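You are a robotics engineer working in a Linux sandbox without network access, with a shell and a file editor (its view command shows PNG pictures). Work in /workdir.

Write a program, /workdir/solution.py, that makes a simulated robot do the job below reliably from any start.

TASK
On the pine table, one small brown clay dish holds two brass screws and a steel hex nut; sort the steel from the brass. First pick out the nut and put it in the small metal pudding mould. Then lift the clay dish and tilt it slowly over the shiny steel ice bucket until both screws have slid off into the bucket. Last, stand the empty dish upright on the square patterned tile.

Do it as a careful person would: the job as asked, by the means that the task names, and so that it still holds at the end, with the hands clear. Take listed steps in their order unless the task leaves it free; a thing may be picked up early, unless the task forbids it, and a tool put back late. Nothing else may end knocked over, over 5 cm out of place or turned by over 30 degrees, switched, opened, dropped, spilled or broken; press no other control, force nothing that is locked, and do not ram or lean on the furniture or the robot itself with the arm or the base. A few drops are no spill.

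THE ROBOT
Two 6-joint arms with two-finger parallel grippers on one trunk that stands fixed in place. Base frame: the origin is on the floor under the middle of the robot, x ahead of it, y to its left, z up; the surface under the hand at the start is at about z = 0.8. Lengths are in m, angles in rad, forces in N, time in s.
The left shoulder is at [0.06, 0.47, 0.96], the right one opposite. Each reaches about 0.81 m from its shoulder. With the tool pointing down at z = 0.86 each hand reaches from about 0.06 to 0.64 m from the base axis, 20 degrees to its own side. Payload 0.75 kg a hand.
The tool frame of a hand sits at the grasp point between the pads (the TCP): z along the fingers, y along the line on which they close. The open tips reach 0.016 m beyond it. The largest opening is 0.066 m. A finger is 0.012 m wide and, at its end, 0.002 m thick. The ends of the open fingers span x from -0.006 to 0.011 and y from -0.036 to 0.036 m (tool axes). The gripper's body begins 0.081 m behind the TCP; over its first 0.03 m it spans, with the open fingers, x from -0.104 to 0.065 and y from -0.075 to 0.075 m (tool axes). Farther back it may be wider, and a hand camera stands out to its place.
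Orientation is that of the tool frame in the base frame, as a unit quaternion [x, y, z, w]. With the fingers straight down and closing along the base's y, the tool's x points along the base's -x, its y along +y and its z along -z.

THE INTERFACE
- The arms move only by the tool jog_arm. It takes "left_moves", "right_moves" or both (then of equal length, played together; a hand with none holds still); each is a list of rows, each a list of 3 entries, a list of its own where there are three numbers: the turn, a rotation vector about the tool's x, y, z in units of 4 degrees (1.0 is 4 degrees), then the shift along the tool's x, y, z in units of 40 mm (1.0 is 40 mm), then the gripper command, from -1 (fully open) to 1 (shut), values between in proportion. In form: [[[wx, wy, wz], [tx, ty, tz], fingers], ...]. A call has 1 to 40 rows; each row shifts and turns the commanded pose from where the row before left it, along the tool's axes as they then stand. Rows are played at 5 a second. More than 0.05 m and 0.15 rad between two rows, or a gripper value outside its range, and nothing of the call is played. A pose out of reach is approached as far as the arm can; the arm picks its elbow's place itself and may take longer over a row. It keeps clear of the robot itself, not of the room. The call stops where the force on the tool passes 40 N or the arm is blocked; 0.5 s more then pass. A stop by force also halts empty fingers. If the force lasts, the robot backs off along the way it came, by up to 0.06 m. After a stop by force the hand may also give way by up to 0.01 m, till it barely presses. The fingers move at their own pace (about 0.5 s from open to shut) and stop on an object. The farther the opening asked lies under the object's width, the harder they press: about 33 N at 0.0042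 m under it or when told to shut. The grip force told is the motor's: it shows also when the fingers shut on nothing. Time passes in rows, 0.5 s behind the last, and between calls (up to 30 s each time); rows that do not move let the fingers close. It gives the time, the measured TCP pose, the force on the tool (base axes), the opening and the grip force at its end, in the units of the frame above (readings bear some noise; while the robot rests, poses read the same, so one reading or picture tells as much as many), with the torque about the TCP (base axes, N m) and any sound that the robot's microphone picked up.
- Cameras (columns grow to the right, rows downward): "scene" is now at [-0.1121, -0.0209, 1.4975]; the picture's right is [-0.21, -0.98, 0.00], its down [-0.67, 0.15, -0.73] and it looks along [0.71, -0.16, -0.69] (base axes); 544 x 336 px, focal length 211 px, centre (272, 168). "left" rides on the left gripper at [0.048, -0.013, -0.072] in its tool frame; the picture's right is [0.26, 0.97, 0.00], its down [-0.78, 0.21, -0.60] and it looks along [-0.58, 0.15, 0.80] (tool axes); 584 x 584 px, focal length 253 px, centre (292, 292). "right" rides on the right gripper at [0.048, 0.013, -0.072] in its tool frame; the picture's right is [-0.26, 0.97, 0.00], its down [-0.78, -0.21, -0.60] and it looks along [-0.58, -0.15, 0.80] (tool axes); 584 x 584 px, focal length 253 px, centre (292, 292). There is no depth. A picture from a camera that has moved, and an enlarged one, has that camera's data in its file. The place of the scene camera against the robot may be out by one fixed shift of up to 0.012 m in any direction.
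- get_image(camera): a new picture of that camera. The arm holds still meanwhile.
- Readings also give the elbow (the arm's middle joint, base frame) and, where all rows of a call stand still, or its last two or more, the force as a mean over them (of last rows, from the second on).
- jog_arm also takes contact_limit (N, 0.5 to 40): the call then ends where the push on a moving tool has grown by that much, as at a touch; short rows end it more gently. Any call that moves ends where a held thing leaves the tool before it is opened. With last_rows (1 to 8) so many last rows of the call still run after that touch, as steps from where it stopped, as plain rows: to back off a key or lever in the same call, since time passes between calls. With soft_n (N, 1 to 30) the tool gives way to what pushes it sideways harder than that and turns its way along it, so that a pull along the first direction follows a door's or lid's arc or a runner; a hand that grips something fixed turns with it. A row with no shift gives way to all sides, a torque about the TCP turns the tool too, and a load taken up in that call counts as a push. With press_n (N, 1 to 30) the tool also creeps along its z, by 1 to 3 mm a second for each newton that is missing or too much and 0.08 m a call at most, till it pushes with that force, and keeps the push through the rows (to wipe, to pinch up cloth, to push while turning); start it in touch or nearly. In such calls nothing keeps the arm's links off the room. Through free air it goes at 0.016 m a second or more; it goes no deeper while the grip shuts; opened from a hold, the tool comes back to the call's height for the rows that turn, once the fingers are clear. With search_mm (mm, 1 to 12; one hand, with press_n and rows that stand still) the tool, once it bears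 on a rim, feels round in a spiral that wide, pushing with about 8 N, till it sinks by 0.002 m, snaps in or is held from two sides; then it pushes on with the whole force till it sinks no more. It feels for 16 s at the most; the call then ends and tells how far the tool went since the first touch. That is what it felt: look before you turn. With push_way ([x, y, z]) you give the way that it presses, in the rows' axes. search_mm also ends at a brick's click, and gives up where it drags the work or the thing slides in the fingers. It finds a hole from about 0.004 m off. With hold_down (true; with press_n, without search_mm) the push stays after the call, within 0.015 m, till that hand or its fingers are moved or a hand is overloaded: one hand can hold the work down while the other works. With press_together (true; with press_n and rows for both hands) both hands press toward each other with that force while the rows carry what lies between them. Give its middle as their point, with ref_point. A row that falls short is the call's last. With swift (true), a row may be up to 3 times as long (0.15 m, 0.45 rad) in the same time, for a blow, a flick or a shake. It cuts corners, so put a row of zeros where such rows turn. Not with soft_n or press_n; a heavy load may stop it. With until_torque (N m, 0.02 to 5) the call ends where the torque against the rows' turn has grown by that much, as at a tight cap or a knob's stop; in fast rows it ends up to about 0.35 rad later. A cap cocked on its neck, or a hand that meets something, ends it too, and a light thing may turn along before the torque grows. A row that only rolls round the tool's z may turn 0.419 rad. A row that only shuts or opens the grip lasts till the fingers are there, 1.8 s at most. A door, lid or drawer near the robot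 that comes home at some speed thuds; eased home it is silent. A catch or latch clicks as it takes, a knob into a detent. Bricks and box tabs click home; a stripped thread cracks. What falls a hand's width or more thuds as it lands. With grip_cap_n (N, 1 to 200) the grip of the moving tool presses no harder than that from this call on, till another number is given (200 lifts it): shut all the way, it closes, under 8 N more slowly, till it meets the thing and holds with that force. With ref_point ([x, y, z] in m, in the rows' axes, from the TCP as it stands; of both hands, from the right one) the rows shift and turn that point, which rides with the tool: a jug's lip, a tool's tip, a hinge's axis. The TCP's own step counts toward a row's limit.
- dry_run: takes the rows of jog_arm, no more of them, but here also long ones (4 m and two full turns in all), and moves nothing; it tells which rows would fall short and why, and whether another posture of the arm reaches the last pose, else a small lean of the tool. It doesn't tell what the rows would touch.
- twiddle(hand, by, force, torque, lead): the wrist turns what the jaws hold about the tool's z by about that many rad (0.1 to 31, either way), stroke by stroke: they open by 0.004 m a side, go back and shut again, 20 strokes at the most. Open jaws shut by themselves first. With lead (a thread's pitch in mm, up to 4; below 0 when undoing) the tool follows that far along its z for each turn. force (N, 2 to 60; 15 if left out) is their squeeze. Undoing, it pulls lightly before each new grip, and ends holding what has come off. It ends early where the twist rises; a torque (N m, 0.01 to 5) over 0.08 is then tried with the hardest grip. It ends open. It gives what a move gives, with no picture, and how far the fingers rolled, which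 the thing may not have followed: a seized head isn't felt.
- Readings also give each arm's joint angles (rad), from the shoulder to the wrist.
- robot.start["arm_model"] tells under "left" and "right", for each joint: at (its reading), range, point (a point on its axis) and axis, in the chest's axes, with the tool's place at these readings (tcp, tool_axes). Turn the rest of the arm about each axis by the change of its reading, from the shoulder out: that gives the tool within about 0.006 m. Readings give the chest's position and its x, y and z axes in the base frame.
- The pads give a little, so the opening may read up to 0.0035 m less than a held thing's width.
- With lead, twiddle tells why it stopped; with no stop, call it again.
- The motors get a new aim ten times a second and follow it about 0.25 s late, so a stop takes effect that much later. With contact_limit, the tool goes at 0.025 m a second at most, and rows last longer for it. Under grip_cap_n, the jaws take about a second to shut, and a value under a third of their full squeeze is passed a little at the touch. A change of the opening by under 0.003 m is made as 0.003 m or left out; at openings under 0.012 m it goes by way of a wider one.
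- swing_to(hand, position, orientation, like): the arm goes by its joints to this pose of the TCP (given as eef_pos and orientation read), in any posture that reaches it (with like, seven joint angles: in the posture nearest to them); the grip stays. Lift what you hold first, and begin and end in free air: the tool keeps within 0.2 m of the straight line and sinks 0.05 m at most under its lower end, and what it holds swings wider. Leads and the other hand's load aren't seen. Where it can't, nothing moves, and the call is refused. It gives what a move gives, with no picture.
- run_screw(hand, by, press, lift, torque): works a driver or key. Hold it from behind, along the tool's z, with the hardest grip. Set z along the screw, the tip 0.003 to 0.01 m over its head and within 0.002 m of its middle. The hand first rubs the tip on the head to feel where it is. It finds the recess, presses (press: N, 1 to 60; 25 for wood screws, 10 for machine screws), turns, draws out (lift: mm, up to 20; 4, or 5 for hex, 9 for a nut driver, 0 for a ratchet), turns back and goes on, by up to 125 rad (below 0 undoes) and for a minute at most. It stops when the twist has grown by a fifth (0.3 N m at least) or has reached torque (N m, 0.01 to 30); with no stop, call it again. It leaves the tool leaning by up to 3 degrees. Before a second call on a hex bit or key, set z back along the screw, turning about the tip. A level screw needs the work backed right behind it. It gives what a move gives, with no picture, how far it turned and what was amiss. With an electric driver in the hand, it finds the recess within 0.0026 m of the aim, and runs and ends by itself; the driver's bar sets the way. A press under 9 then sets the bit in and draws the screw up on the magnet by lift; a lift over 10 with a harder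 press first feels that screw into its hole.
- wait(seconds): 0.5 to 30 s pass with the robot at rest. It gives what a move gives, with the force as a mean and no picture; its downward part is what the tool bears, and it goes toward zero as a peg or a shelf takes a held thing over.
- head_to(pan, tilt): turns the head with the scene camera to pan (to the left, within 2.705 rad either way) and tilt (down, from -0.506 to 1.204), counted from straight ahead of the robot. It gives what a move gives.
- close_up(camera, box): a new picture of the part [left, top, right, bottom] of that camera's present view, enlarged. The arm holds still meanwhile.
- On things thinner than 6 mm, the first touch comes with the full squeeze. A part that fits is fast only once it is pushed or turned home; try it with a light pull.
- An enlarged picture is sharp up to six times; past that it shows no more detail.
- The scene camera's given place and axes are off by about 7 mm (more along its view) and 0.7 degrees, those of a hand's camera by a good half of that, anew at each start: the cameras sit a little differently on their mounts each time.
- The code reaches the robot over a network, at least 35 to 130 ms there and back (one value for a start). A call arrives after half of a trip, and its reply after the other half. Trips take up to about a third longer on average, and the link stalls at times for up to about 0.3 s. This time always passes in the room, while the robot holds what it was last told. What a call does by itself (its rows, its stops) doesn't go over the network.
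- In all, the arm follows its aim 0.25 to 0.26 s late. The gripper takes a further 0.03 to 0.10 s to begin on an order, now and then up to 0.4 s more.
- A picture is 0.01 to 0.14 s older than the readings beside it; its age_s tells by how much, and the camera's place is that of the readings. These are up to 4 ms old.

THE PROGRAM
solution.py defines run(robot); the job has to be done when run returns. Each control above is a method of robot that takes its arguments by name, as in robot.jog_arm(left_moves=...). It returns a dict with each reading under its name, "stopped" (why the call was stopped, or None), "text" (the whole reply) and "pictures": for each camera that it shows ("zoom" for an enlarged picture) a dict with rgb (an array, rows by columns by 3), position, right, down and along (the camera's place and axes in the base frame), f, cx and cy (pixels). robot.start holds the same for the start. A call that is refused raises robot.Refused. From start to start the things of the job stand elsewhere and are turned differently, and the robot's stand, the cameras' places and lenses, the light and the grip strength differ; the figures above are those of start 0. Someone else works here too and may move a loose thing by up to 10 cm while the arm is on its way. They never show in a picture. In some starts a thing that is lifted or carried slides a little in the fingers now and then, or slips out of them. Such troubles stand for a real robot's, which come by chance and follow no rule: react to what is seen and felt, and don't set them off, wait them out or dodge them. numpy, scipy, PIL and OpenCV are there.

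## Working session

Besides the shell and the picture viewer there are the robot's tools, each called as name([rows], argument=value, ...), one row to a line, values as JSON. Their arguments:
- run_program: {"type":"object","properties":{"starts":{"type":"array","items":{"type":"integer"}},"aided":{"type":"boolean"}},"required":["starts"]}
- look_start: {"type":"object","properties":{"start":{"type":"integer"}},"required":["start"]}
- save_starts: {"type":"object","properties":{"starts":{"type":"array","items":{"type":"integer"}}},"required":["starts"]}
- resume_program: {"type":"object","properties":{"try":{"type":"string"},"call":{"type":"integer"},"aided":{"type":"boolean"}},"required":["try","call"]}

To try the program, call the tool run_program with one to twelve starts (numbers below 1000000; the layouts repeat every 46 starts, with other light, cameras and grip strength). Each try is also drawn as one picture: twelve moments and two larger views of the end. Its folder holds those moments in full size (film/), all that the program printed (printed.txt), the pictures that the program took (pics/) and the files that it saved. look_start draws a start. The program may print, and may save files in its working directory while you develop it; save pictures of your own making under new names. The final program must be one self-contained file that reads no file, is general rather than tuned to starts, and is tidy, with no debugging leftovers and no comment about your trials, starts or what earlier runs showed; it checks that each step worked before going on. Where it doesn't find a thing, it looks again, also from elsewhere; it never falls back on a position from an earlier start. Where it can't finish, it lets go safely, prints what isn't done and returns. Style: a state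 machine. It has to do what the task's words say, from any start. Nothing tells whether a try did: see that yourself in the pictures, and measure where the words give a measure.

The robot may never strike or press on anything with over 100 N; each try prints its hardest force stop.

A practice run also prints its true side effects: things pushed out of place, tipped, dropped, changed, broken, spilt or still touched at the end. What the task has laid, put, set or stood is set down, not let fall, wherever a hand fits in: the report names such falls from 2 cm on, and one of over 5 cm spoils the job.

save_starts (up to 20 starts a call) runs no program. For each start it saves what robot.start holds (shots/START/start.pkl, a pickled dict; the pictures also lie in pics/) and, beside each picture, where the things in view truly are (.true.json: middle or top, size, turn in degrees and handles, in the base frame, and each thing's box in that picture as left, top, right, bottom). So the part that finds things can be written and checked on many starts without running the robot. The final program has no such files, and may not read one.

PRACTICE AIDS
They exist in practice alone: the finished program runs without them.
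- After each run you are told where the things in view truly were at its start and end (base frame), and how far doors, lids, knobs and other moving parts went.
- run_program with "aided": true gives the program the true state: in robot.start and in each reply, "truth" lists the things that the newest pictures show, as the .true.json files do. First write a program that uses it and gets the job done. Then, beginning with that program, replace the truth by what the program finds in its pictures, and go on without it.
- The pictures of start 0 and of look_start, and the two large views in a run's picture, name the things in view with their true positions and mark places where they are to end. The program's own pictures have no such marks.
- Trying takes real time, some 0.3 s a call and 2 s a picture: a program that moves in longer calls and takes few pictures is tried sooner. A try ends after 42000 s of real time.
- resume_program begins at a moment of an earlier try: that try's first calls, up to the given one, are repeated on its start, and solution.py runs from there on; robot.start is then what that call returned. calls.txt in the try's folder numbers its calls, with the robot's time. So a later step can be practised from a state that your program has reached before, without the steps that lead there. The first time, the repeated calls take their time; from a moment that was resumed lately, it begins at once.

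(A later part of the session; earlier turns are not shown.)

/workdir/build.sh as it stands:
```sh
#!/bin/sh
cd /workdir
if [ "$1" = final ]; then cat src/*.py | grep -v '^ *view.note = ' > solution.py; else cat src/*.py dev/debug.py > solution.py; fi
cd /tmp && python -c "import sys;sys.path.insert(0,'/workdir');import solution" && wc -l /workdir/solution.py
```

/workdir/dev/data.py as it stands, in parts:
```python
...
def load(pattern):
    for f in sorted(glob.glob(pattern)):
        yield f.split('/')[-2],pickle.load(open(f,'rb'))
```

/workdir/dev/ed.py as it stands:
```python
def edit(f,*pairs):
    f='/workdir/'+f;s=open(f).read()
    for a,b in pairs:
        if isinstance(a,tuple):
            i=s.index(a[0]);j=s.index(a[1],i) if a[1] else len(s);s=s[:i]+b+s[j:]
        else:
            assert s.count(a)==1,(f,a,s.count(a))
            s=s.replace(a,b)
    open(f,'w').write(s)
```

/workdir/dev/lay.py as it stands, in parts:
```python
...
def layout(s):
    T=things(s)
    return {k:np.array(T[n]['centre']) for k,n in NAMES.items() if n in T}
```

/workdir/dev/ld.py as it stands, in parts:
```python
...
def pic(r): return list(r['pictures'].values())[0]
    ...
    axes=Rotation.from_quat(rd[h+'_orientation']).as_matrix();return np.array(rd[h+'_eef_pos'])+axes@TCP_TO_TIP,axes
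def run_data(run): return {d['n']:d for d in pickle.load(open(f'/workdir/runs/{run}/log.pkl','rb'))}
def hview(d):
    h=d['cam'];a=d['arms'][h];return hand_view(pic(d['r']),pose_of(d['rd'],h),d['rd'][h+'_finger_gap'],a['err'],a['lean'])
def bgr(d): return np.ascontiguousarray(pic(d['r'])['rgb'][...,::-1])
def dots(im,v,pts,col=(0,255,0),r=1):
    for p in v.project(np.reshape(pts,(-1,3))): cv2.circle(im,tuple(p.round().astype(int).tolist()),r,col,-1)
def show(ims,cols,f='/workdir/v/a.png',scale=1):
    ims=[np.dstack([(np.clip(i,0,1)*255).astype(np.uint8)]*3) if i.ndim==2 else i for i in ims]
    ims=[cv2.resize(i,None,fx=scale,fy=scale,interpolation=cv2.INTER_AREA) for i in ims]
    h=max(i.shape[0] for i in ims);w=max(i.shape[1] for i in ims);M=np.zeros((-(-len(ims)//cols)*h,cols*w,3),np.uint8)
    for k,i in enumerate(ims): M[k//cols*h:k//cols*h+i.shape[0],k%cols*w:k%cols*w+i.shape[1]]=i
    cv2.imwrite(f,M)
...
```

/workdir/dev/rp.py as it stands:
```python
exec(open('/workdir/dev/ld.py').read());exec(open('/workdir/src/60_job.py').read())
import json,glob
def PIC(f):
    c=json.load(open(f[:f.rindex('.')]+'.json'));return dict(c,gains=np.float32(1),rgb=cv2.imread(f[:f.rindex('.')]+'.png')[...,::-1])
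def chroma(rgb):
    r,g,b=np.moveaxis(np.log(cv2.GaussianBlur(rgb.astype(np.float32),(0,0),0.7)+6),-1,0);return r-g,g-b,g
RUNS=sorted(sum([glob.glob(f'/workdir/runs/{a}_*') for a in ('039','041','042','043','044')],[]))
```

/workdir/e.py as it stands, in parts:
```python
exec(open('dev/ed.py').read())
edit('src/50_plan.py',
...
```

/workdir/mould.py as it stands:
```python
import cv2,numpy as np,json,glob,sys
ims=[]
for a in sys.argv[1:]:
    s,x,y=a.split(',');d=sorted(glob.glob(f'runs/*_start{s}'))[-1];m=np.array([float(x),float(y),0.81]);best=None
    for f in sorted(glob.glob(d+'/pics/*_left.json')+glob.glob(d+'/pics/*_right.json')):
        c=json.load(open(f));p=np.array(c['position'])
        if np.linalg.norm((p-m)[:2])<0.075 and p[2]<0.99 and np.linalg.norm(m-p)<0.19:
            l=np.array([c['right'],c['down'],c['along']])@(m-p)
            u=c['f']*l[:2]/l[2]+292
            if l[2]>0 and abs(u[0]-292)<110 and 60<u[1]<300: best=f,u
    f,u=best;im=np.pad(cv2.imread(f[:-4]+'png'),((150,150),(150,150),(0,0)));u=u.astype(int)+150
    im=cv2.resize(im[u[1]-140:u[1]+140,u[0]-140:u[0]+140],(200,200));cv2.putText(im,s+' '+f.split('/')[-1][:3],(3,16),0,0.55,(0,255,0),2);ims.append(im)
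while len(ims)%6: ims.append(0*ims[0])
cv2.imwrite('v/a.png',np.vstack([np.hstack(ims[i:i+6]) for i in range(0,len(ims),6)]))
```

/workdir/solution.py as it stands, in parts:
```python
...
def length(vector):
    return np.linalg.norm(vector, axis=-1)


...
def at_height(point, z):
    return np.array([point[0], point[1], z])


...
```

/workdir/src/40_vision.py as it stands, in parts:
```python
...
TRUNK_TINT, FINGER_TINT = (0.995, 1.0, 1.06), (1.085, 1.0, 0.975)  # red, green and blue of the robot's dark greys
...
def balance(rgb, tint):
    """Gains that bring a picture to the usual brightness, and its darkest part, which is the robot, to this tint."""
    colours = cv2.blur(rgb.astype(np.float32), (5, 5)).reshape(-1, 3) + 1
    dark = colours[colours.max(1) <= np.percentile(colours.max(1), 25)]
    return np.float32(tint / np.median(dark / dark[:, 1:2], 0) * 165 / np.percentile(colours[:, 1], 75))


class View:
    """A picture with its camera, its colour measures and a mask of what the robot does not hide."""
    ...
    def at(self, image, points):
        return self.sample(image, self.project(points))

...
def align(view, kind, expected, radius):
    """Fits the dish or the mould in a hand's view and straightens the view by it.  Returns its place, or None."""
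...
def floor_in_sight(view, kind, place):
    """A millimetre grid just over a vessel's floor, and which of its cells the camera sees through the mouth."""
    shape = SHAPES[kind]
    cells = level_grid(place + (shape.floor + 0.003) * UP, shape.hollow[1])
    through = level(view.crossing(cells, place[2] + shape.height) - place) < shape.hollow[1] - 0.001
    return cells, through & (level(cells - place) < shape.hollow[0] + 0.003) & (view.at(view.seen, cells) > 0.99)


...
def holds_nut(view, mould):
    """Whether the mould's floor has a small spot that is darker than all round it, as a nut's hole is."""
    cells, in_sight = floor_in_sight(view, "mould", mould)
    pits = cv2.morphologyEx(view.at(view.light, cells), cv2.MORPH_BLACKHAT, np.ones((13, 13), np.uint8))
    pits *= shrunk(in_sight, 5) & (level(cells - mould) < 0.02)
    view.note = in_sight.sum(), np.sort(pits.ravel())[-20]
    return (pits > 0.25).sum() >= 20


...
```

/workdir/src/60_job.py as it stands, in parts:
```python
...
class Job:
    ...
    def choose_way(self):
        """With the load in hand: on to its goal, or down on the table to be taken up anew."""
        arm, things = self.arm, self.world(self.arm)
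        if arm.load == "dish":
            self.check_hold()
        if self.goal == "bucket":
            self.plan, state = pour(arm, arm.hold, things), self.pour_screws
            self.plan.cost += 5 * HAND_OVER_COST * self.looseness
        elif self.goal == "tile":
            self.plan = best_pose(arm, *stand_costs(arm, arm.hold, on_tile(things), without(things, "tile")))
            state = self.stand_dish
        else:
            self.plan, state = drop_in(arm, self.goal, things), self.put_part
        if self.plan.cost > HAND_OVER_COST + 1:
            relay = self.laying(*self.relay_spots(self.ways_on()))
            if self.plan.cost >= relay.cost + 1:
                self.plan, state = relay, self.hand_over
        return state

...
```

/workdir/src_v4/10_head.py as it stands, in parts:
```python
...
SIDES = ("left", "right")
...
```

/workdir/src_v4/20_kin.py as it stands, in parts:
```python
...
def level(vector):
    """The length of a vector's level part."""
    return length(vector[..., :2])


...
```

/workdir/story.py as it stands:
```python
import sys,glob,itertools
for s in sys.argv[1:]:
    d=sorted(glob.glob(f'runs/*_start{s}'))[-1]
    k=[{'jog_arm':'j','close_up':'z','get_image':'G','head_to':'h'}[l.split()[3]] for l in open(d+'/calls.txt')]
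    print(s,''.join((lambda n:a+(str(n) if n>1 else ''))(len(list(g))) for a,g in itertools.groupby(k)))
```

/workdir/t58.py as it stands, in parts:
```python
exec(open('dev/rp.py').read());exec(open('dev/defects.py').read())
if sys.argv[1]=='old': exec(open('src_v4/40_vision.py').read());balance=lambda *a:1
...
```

```bash
cd /workdir && grep -n -A7 'def holds_nut' src/40_vision.py | tail -4; grep -B8 'holds_nut' runs/054_start491/log.txt | cut -c1-140; python - <<'EOF'
s=open('dev/ld.py').read()
s=s.replace("def run_data(run): return {d['n']:d for d in pickle.load(open(f'/workdir/runs/{run}/log.pkl','rb'))}","""def run_data(run):
    D={d['n']:d for d in pickle.load(open(f'/workdir/runs/{run}/log.pkl','rb')) if d['cam']};G={}
    for d in D.values():
        p=pic(d['r'])
        if d['cam'] not in G: G[d['cam']]=balance(p['rgb'],FINGER_TINT if d['cam'] in SIDES else TRUNK_TINT)
        p['gains']=G[d['cam']]
    return D""")
open('dev/ld.py','w').write(s)
EOF
cat > t59.py <<'EOF'
exec(open('dev/rp.py').read())
out=[]
for f in sorted(glob.glob('runs/054_*')):
    D=[d for d in run_data(f[5:]).values() if d['state']=='put_part' and d['cam'] in SIDES]
    for i,d in enumerate(D):
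        v=hview(d);p=align(v,'mould',d['things']['mould']+d['arms'][d['cam']]['offset'],0.03)
        if p is None: continue
        cells,ok=floor_in_sight(v,'mould',p);holds_nut(v,p)
        out.append(dict(name=f.split('start')[1],full=i==len(D)-1,light=v.at(v.light,cells),ok=ok,r=level(cells-p),note=v.note,rgb=np.dstack([v.at(bgr(d)[...,k].astype(np.float32),cells) for k in range(3)]).astype(np.uint8)))
pickle.dump(out,open('mould.pkl','wb'))
ims=[]
for o in out:
    im=cv2.resize((o['rgb']*np.where(o['ok'],1,0.5)[...,None]).astype(np.uint8),(110,110));cv2.putText(im,'%s %.2f'%(o['name'],o['note'][1]),(2,12),0,0.4,(0,255,0) if o['full'] else (0,200,255),1);ims.append(im)
show(ims,12)
EOF
python t59.py
```

```text
382-    pits *= shrunk(in_sight, 5) & (level(cells - mould) < 0.02)
383-    view.note = in_sight.sum(), np.sort(pits.ravel())[-20]
384-    return (pits > 0.25).sum() >= 20
385-
  plan put_part left cost 2.2 tilt 10 stretch 0.382
PUT_PART #33 t=30 left
  sight#39 mould off [-4.1 -8.2  4.2] lean [-1.2  0.9] [0.95 0.95 0.95 0.95]
  sight#42 mould off [-5.  -8.8  2.2] lean [-1.   0.4] [1. 1. 1. 1.]
  glide#44 miss [ 0.2 -1.5  1.5] F [2.7, -1.4, 6.2]
  gap#45 0.024 -> 0.0243 0.0 tip [0.399 0.242 0.825]
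  gap#46 0.000 -> 0.0000 18.3 tip [0.399 0.242 0.824]
  sight#48 mould off [-4.8 -9.1  2.9] lean [-0.9  0.7] [1. 1. 1. 1.]
    holds_nut True 2451 0.26
```

View /workdir/v/a.png

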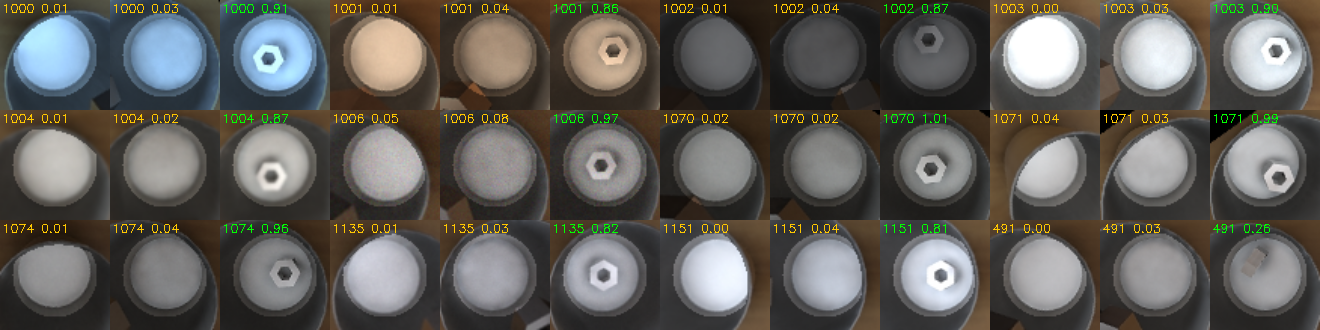

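```bash
cd /workdir && python - <<'EOF'
exec(open('dev/ed.py').read())
edit('src/40_vision.py',
('''    return (pits > 0.25).sum() >= 20''','''    return (pits > 0.12).sum() >= 20'''),
('''"""Whether the mould's floor has a small spot that is darker than all round it, as a nut's hole is."""''','''"""Whether the mould's floor has a small spot that is darker than all round it, as a nut's hole or side is."""'''))
EOF
cat > t60.py <<'EOF'
exec(open('dev/rp.py').read())
E=[];F=[]
for d in RUNS:
    s=int(d.split('start')[1]);m=at_height(layout(s%46)['mould'],0.8);r=[]
    for cam in SIDES:
        fs=sorted(glob.glob(d+f'/pics/*_{cam}.png'));g=balance(PIC(fs[1])['rgb'],FINGER_TINT)
        for f in fs[2:]:
            c=json.load(open(f[:-3]+'json'));p=np.array(c['position']);l=np.array([c['right'],c['down'],c['along']])@(m-p);u=c['f']*l[:2]/l[2]+292
            if not(level(p-m)<0.075 and length(m-p)<0.25 and l[2]>0 and abs(u[0]-292)<110 and 60<u[1]<300): continue
            v=View(dict(PIC(f),gains=g));v.tip=v.eye+0.1*v.axes[2];q=align(v,'mould',m,0.03)
            if q is not None: holds_nut(v,q);r.append((f.split('/')[-1],round(float(v.note[1]),2)))
    r.sort();E+=[(x[1],s) for x in r[:-1]];F+=[(x[1],s) for x in r[-1:]]
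print(len(E),sorted(E)[-8:]);print(len(F),sorted(F)[:6])
EOF
python t60.py; ./build.sh final && cp solution.py final_v5.py && awk 'length>120' solution.py; grep -n 'note\b' solution.py; diff final_v4.py final_v5.py | grep -c '^[<>]'; python -m pyflakes solution.py 2>&1 | head -3
```

```text
49 [(0.06, 461), (0.06, 463), (0.08, 479), (0.08, 505), (0.09, 476), (0.1, 497), (0.1, 501), (0.14, 497)]
47 [(0.04, 475), (0.05, 466), (0.05, 480), (0.06, 462), (0.7, 477), (0.7, 501)]
1796 /workdir/solution.py
55
python3.13: No module named pyflakes
```

```bash
cd /workdir && sed -i 's/(pits > 0.12)/(pits > 0.16)/' src/40_vision.py && ./build.sh final && cp solution.py final_v5.py && awk 'length>120' solution.py; grep -n 'pits >' solution.py; grep -n 'open(\|pickle\|truth\|print(' solution.py
```

```text
1796 /workdir/solution.py
715:    return (pits > 0.16).sum() >= 20
1188:        print("Setback:", setback)
1792:        print("Not done:", "; ".join(text for text, done in steps.items() if not done))
```

run_program(starts=[2024,2028,2032,2036,2040,2044,2048,2052,2056,2060,2064,2068])

```text
start 2024: the program ran to its end; ended at 141 s after 127 calls; force stops 0; side effects: none; picture: runs/055_start2024/film.png
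truly, at the start (base frame, m): hex nut middle [0.531, -0.122, 0.81], turned 93.0 degrees; flan mould middle [0.381, -0.036, 0.824], turned 66.0 degrees; small clay dish middle [0.52, -0.122, 0.817], turned 90.0 degrees; ice bucket middle [0.56, 0.048, 0.859], turned 90.0 degrees; brass screw middle [0.512, -0.099, 0.81], turned 89.0 degrees; brass screw middle [0.519, -0.142, 0.81], turned 96.0 degrees; tile coaster middle [0.537, -0.261, 0.804], turned 41.0 degrees
truly, at the end (base frame, m): hex nut middle [0.378, -0.035, 0.808], turned 64.0 degrees; flan mould middle [0.381, -0.036, 0.824], turned 66.0 degrees; small clay dish middle [0.539, -0.261, 0.825], turned 3.0 degrees; ice bucket middle [0.56, 0.048, 0.859], turned 90.0 degrees; brass screw middle [0.559, 0.034, 0.808], turned 18.0 degrees; brass screw middle [0.542, 0.055, 0.807], turned -160.0 degrees; tile coaster middle [0.537, -0.261, 0.804], turned 41.0 degrees
truly, parts that move: olive pitter lever turns from 0 (shut) to 80 (open) degrees: -0 at the start, -0 to -0 on the way, -0 at the end; almond cracker lever turns from 0 (shut) to 80 (open) degrees: -0 at the start, -0 to -0 on the way, -0 at the end

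start 2028: the program ran to its end; ended at 145 s after 127 calls; force stops 0; side effects: none; picture: runs/055_start2028/film.png
truly, at the start (base frame, m): flan mould middle [0.351, 0.313, 0.824], turned 2.0 degrees; small clay dish middle [0.52, 0.172, 0.817], turned 90.0 degrees; ice bucket middle [0.556, 0.354, 0.859], turned -99.0 degrees; brass screw middle [0.512, 0.195, 0.81], turned 89.0 degrees; tile coaster middle [0.43, 0.021, 0.804], turned 62.0 degrees
truly, at the end (base frame, m): hex nut middle [0.356, 0.312, 0.808], turned 65.0 degrees; flan mould middle [0.351, 0.313, 0.824], turned 2.0 degrees; small clay dish middle [0.426, 0.017, 0.825], turned 80.0 degrees; ice bucket middle [0.556, 0.354, 0.859], turned -99.0 degrees; brass screw middle [0.567, 0.377, 0.807], turned -7.0 degrees; brass screw middle [0.568, 0.364, 0.808], turned -176.0 degrees; tile coaster middle [0.43, 0.021, 0.804], turned 62.0 degrees
truly, parts that move: almond cracker lever turns from 0 (shut) to 80 (open) degrees: -0 at the start, -0 to -0 on the way, -0 at the end; olive pitter lever turns from 0 (shut) to 80 (open) degrees: -0 at the start, -0 to -0 on the way, -0 at the end

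start 2032: the program ran to its end; ended at 427 s after 346 calls; force stops 0; side effects: none; picture: runs/055_start2032/film.png
truly, at the start (base frame, m): hex nut middle [0.531, 0.023, 0.81], turned 93.0 degrees; flan mould middle [0.369, 0.179, 0.824], turned -41.0 degrees; small clay dish middle [0.52, 0.023, 0.817], turned 90.0 degrees; ice bucket middle [0.56, 0.193, 0.859], turned 90.0 degrees; brass screw middle [0.519, 0.003, 0.81], turned 96.0 degrees; tile coaster middle [0.404, -0.169, 0.804], turned 78.0 degrees
truly, at the end (base frame, m): flan mould middle [0.369, 0.179, 0.824], turned -41.0 degrees; small clay dish middle [0.409, -0.171, 0.825], turned -19.0 degrees; ice bucket middle [0.56, 0.193, 0.859], turned 90.0 degrees; brass screw middle [0.553, 0.179, 0.808], turned -143.0 degrees; brass screw middle [0.55, 0.203, 0.807], turned 170.0 degrees; tile coaster middle [0.404, -0.169, 0.804], turned 78.0 degrees
truly, parts that move: almond cracker lever turns from 0 (shut) to 80 (open) degrees: -0 at the start, -0 to -0 on the way, -0 at the end; olive pitter lever turns from 0 (shut) to 80 (open) degrees: -0 at the start, -0 to -0 on the way, -0 at the end
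Setback: the dish slipped from the fingers
Setback: the dish is not where it was

start 2036: the program ran to its end; ended at 185 s after 166 calls; force stops 0; side effects: none; picture: runs/055_start2036/film.png
truly, at the start (base frame, m): flan mould middle [0.367, 0.209, 0.824], turned 84.0 degrees; small clay dish middle [0.483, 0.01, 0.817], turned 90.0 degrees; ice bucket middle [0.523, 0.18, 0.859], turned 90.0 degrees; brass screw middle [0.475, 0.033, 0.81], turned 89.0 degrees; tile coaster middle [0.391, -0.185, 0.804], turned -15.0 degrees
truly, at the end (base frame, m): flan mould middle [0.366, 0.209, 0.824], turned 85.0 degrees; small clay dish middle [0.389, -0.184, 0.825], turned -46.0 degrees; ice bucket middle [0.523, 0.18, 0.859], turned 90.0 degrees; brass screw middle [0.525, 0.161, 0.807], turned 163.0 degrees; brass screw middle [0.52, 0.194, 0.807], turned -176.0 degrees; tile coaster middle [0.391, -0.185, 0.804], turned -15.0 degrees

start 2040: the program ran to its end; ended at 231 s after 216 calls; force stops 0; side effects: none; picture: runs/055_start2040/film.png
truly, at the start (base frame, m): hex nut middle [0.531, -0.057, 0.81], turned 93.0 degrees; flan mould middle [0.392, 0.243, 0.824], turned 79.0 degrees; small clay dish middle [0.52, -0.057, 0.817], turned 90.0 degrees; ice bucket middle [0.56, 0.113, 0.859], turned 90.0 degrees; brass screw middle [0.512, -0.034, 0.81], turned 89.0 degrees; brass screw middle [0.519, -0.077, 0.81], turned 96.0 degrees; tile coaster middle [0.544, -0.234, 0.804], turned -142.0 degrees
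truly, at the end (base frame, m): hex nut middle [0.4, 0.236, 0.808], turned 86.0 degrees; flan mould middle [0.392, 0.243, 0.824], turned 79.0 degrees; small clay dish middle [0.55, -0.235, 0.825], turned 34.0 degrees; ice bucket middle [0.56, 0.113, 0.859], turned 90.0 degrees; brass screw middle [0.545, 0.091, 0.807], turned -46.0 degrees; brass screw middle [0.565, 0.097, 0.808], turned -21.0 degrees; tile coaster middle [0.544, -0.234, 0.804], turned -142.0 degrees

start 2044: the program ran to its end; ended at 198 s after 189 calls; force stops 0; side effects: none; picture: runs/055_start2044/film.png
truly, at the start (base frame, m): hex nut middle [0.443, -0.04, 0.81], turned 93.0 degrees; flan mould middle [0.346, 0.098, 0.824], turned -43.0 degrees; small clay dish middle [0.432, -0.04, 0.817], turned 90.0 degrees; ice bucket middle [0.472, 0.13, 0.859], turned 90.0 degrees; brass screw middle [0.424, -0.017, 0.81], turned 89.0 degrees; brass screw middle [0.431, -0.06, 0.81], turned 96.0 degrees; tile coaster middle [0.427, -0.198, 0.804], turned 59.0 degrees
truly, at the end (base frame, m): hex nut middle [0.351, 0.098, 0.808], turned 87.0 degrees; flan mould middle [0.346, 0.098, 0.824], turned -43.0 degrees; small clay dish middle [0.425, -0.198, 0.825], turned 22.0 degrees; ice bucket middle [0.472, 0.13, 0.859], turned 90.0 degrees; brass screw middle [0.475, 0.104, 0.807], turned 11.0 degrees; brass screw middle [0.479, 0.145, 0.807], turned -30.0 degrees; tile coaster middle [0.427, -0.198, 0.804], turned 59.0 degrees
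Setback: the dish is not where it was

start 2048: the program ran to its end; ended at 203 s after 171 calls; force stops 0; side effects: none; picture: runs/055_start2048/film.png
truly, at the start (base frame, m): hex nut middle [0.458, -0.04, 0.81], turned 93.0 degrees; flan mould middle [0.339, 0.096, 0.824], turned -118.0 degrees; small clay dish middle [0.447, -0.04, 0.817], turned 90.0 degrees; ice bucket middle [0.487, 0.13, 0.859], turned 90.0 degrees; brass screw middle [0.439, -0.017, 0.81], turned 89.0 degrees; brass screw middle [0.446, -0.06, 0.81], turned 96.0 degrees; tile coaster middle [0.382, -0.199, 0.804], turned -64.0 degrees
truly, at the end (base frame, m): hex nut middle [0.343, 0.108, 0.808], turned 123.0 degrees; flan mould middle [0.338, 0.096, 0.824], turned -118.0 degrees; small clay dish middle [0.382, -0.198, 0.825], turned -40.0 degrees; ice bucket middle [0.519, 0.196, 0.859], turned 90.0 degrees; brass screw middle [0.503, 0.222, 0.824], turned -155.0 degrees; brass screw middle [0.54, 0.2, 0.808], turned -49.0 degrees; tile coaster middle [0.382, -0.199, 0.804], turned -64.0 degrees

start 2052: the program ran to its end; ended at 317 s after 284 calls; force stops 0; side effects: none; picture: runs/055_start2052/film.png
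truly, at the start (base frame, m): hex nut middle [0.531, 0.02, 0.81], turned 93.0 degrees; flan mould middle [0.34, 0.215, 0.824], turned 170.0 degrees; small clay dish middle [0.52, 0.02, 0.817], turned 90.0 degrees; ice bucket middle [0.56, 0.19, 0.859], turned 90.0 degrees; brass screw middle [0.519, 0.0, 0.81], turned 96.0 degrees; tile coaster middle [0.535, -0.141, 0.804], turned -125.0 degrees
truly, at the end (base frame, m): hex nut middle [0.331, 0.211, 0.808], turned 133.0 degrees; flan mould middle [0.34, 0.215, 0.824], turned 170.0 degrees; small clay dish middle [0.532, -0.142, 0.825], turned 40.0 degrees; ice bucket middle [0.56, 0.19, 0.859], turned 90.0 degrees; brass screw middle [0.625, 0.058, 0.803], turned 61.0 degrees; brass screw middle [0.646, 0.096, 0.804], turned 111.0 degrees; tile coaster middle [0.535, -0.141, 0.804], turned -125.0 degrees
truly, parts that move: olive pitter lever turns from 0 (shut) to 80 (open) degrees: -0 at the start, -0 to -0 on the way, -0 at the end; almond cracker lever turns from 0 (shut) to 80 (open) degrees: -0 at the start, -0 to -0 on the way, -0 at the end
Setback: the dish slipped from the fingers
Setback: the screw or the dish is out of reach
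Setback: the screw or the dish is out of reach
Setback: the screw or the dish is out of reach
Not done: the screws are not both in the bucket

start 2056: the program ran to its end; ended at 244 s after 236 calls; force stops 0; side effects: none; picture: runs/055_start2056/film.png
truly, at the start (base frame, m): hex nut middle [0.581, 0.003, 0.81], turned 93.0 degrees; flan mould middle [0.46, 0.214, 0.824], turned -88.0 degrees; small clay dish middle [0.57, 0.003, 0.817], turned 90.0 degrees; ice bucket middle [0.616, 0.212, 0.859], turned 90.0 degrees; brass screw middle [0.562, 0.026, 0.81], turned 89.0 degrees; tile coaster middle [0.572, -0.277, 0.804], turned -86.0 degrees
truly, at the end (base frame, m): flan mould middle [0.46, 0.215, 0.824], turned -88.0 degrees; small clay dish middle [0.575, -0.283, 0.825], turned 71.0 degrees; ice bucket middle [0.616, 0.212, 0.859], turned 90.0 degrees; brass screw middle [0.637, 0.212, 0.807], turned 99.0 degrees; brass screw middle [0.61, 0.226, 0.808], turned 98.0 degrees; tile coaster middle [0.572, -0.277, 0.804], turned -86.0 degrees
Setback: the dish is not where it was

start 2060: the program ran to its end; ended at 306 s after 272 calls; force stops 0; side effects: none; picture: runs/055_start2060/film.png
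truly, at the start (base frame, m): hex nut middle [0.581, -0.027, 0.81], turned 93.0 degrees; flan mould middle [0.438, 0.239, 0.824], turned 23.0 degrees; small clay dish middle [0.57, -0.027, 0.817], turned 90.0 degrees; ice bucket middle [0.61, 0.143, 0.859], turned 90.0 degrees; brass screw middle [0.562, -0.004, 0.81], turned 89.0 degrees; brass screw middle [0.569, -0.047, 0.81], turned 96.0 degrees; tile coaster middle [0.531, -0.252, 0.804], turned 142.0 degrees
truly, at the end (base frame, m): hex nut middle [0.446, 0.234, 0.808], turned 139.0 degrees; flan mould middle [0.441, 0.238, 0.824], turned 23.0 degrees; small clay dish middle [0.527, -0.247, 0.825], turned -24.0 degrees; ice bucket middle [0.539, 0.111, 0.859], turned 90.0 degrees; brass screw middle [0.569, 0.133, 0.824], turned 93.0 degrees; brass screw middle [0.552, 0.118, 0.808], turned 151.0 degrees; tile coaster middle [0.531, -0.252, 0.804], turned 142.0 degrees
Setback: the bucket is not where it was

start 2064: the program ran to its end; ended at 193 s after 170 calls; force stops 0; side effects: none; picture: runs/055_start2064/film.png
truly, at the start (base frame, m): hex nut middle [0.581, 0.069, 0.81], turned 93.0 degrees; flan mould middle [0.458, 0.297, 0.824], turned 3.0 degrees; small clay dish middle [0.57, 0.069, 0.817], turned 90.0 degrees; ice bucket middle [0.61, 0.239, 0.859], turned 90.0 degrees; brass screw middle [0.562, 0.092, 0.81], turned 89.0 degrees; brass screw middle [0.569, 0.049, 0.81], turned 96.0 degrees; tile coaster middle [0.561, -0.115, 0.804], turned -118.0 degrees
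truly, at the end (base frame, m): hex nut middle [0.453, 0.295, 0.808], turned 129.0 degrees; flan mould middle [0.458, 0.297, 0.824], turned 3.0 degrees; small clay dish middle [0.56, -0.119, 0.825], turned 88.0 degrees; ice bucket middle [0.61, 0.239, 0.859], turned 90.0 degrees; brass screw middle [0.621, 0.241, 0.807], turned -177.0 degrees; brass screw middle [0.625, 0.261, 0.808], turned 151.0 degrees; tile coaster middle [0.561, -0.115, 0.804], turned -118.0 degrees

start 2068: the program ran to its end; ended at 190 s after 172 calls; force stops 0; side effects: none; picture: runs/055_start2068/film.png
truly, at the start (base frame, m): flan mould middle [0.397, 0.147, 0.824], turned -47.0 degrees; small clay dish middle [0.57, 0.089, 0.817], turned 90.0 degrees; ice bucket middle [0.61, 0.259, 0.859], turned 90.0 degrees; brass screw middle [0.562, 0.112, 0.81], turned 89.0 degrees; tile coaster middle [0.492, -0.107, 0.804], turned 121.0 degrees
truly, at the end (base frame, m): hex nut middle [0.392, 0.149, 0.808], turned 114.0 degrees; flan mould middle [0.398, 0.148, 0.824], turned -44.0 degrees; small clay dish middle [0.499, -0.11, 0.825], turned 31.0 degrees; ice bucket middle [0.61, 0.259, 0.859], turned 90.0 degrees; brass screw middle [0.611, 0.253, 0.808], turned 59.0 degrees; brass screw middle [0.605, 0.262, 0.814], turned 141.0 degrees; tile coaster middle [0.492, -0.107, 0.804], turned 121.0 degrees
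truly, parts that move: almond cracker lever turns from 0 (shut) to 80 (open) degrees: -0 at the start, -0 to -0 on the way, -0 at the end
```

View /workdir/runs/055_start2052/film.png

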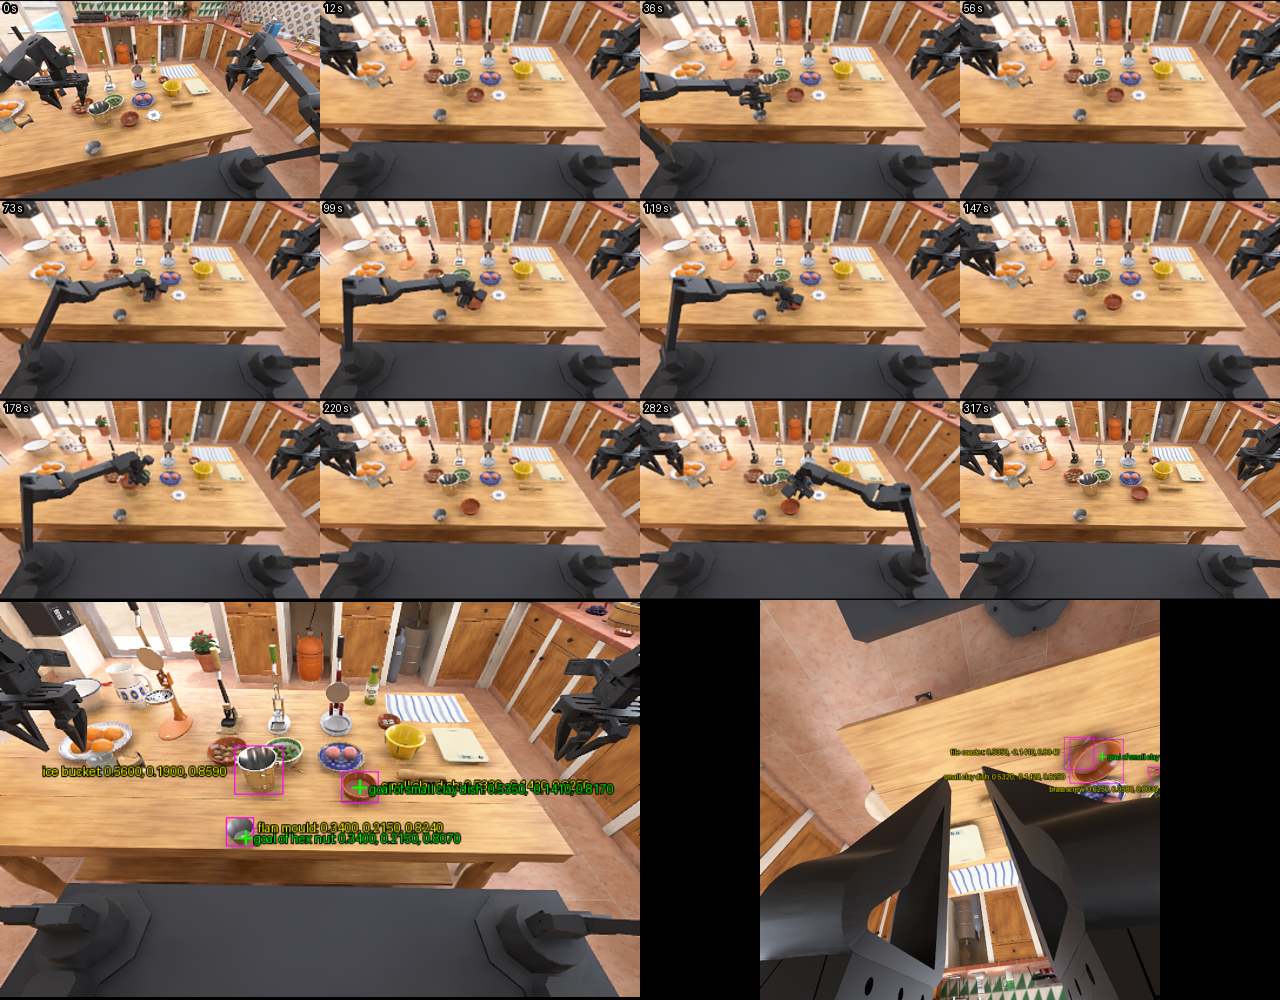

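```bash
cd /workdir; python story.py 2052 2032 2048; python mould.py 2032,0.369,0.179 2036,0.366,0.209 2056,0.46,0.215 490,0.39,0.063 503,0.39,0.118 504,0.397,0.147; sed -n 76,100p runs/055_start2052/calls.txt | awk '{printf "%s %s %s | ",$1,$2,substr($4,1,3)}'
```

```text
2052 jGjGhGz11j2z4Gj2Gj6z4Gj2Gj5Gjz6j2z4GjGj3Gj3GjG2jz4j9z6j2z4GjGj3Gj3Gj5z11jz11jz11j2z4Gj2Gj3Gj3GjGzjzj3G2jz4j7z11j2Gjz11j2GjGjGj2GjGj2z11j2z4GjGjGj3Gjz4j8z13j
2032 jGjGhGz11j2z4Gj3Gj9z4Gj2Gj6Gjz6j2z4GjGj2Gj3GjG2jz4j8z6j2z4GjGj2Gj3Gj5z11j2z4GjGj2Gj3Gj2Gzjzj3G2jz4j9z11j2z4Gj6Gj10zj2z5jz4Gj2Gj7z11j2z4GjGj3Gj3GjGzjzj3G2jz4j8z11j2Gjz11j2z4GjGjGj3Gjz4j7z13
2048 jGjGhGz11j2z4Gj3Gj6z4Gj3Gj6Gjz6j2z4Gj2Gj2Gj6GjGzjzj3G2jz4j8z11j2Gjz11j2z4Gj2Gj3Gj3Gjz4j9z13
76 86.3 clo | 77 86.5 clo | 78 86.7 clo | 79 86.9 clo | 80 89.1 jog | 81 90.1 jog | 82 91.2 jog | 83 92.2 jog | 84 93.2 jog | 85 94.2 jog | 86 95.9 jog | 87 98.7 jog | 88 104.1 jog | 89 104.2 clo | 90 104.5 clo | 91 104.7 clo | 92 104.8 clo | 93 105.0 clo | 94 105.1 clo | 95 107.3 jog | 96 112.8 jog | 97 112.8 clo | 98 113.0 clo | 99 113.2 clo | 100 113.4 clo | 
```

View /workdir/v/a.png

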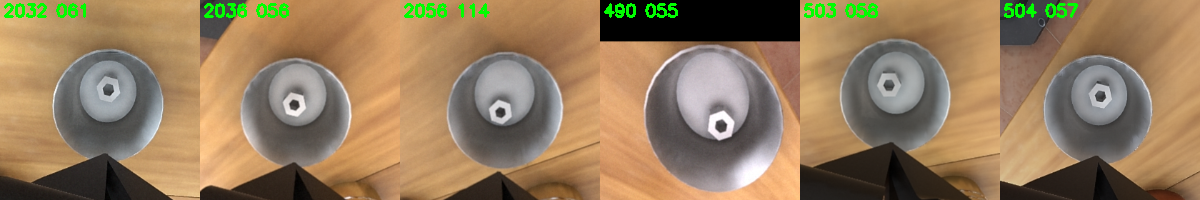

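```bash
cd /workdir && cmp solution.py final_v5.py && echo same && wc solution.py src/* && awk 'length>120' solution.py | wc -l && ls
```

```text
same
  1796  10483  87814 solution.py
    51    241   1699 src/10_head.py
   119    533   4198 src/20_kin.py
   170    832   7427 src/30_arm.py
   435   3041  24145 src/40_vision.py
   376   2571  18877 src/50_plan.py
   656   3338  32084 src/60_job.py
  3603  21039 176244 total
0
a0.txt
a1.txt
a2.txt
bucket.pkl
build.sh
cast.npy
chk.py
db.sh
dev
e.py
fb.sh
final_v1.py
final_v2.py
final_v3.py
final_v4.py
final_v5.py
k0.txt
k1.txt
lg.sh
log.txt
mont.py
mould.pkl
mould.py
o0.txt
o2.txt
o3.txt
o5.txt
o_new.txt
o_old.txt
pics
runs
sh.py
shots
sm.sh
solution.py
src
src_v3
src_v4
start0
story.py
t1.py
t10.py
t11.py
t12.py
t13.py
t14.py
t15.py
t16.py
t17.py
t18.py
t19.py
t2.py
t20.py
t21.py
t22.py
t23.py
t24.py
t25.py
t26.py
t27.py
t28.py
t29.py
t3.py
t30.py
t31.py
t32.py
t33.py
t34.py
t35.py
t36.py
t37.py
t38.py
t39.py
t4.py
t40.py
t41.py
t42.py
t43.py
t44.py
t45.py
t46.py
t47.py
t48.py
t49.py
t5.py
t50.py
t51.py
t52.py
t53.py
t54.py
t55.py
t56.py
t57.py
t58.py
t59.py
t6.py
t60.py
t7.py
t8.py
t9.py
tab.py
tab2.py
v
```

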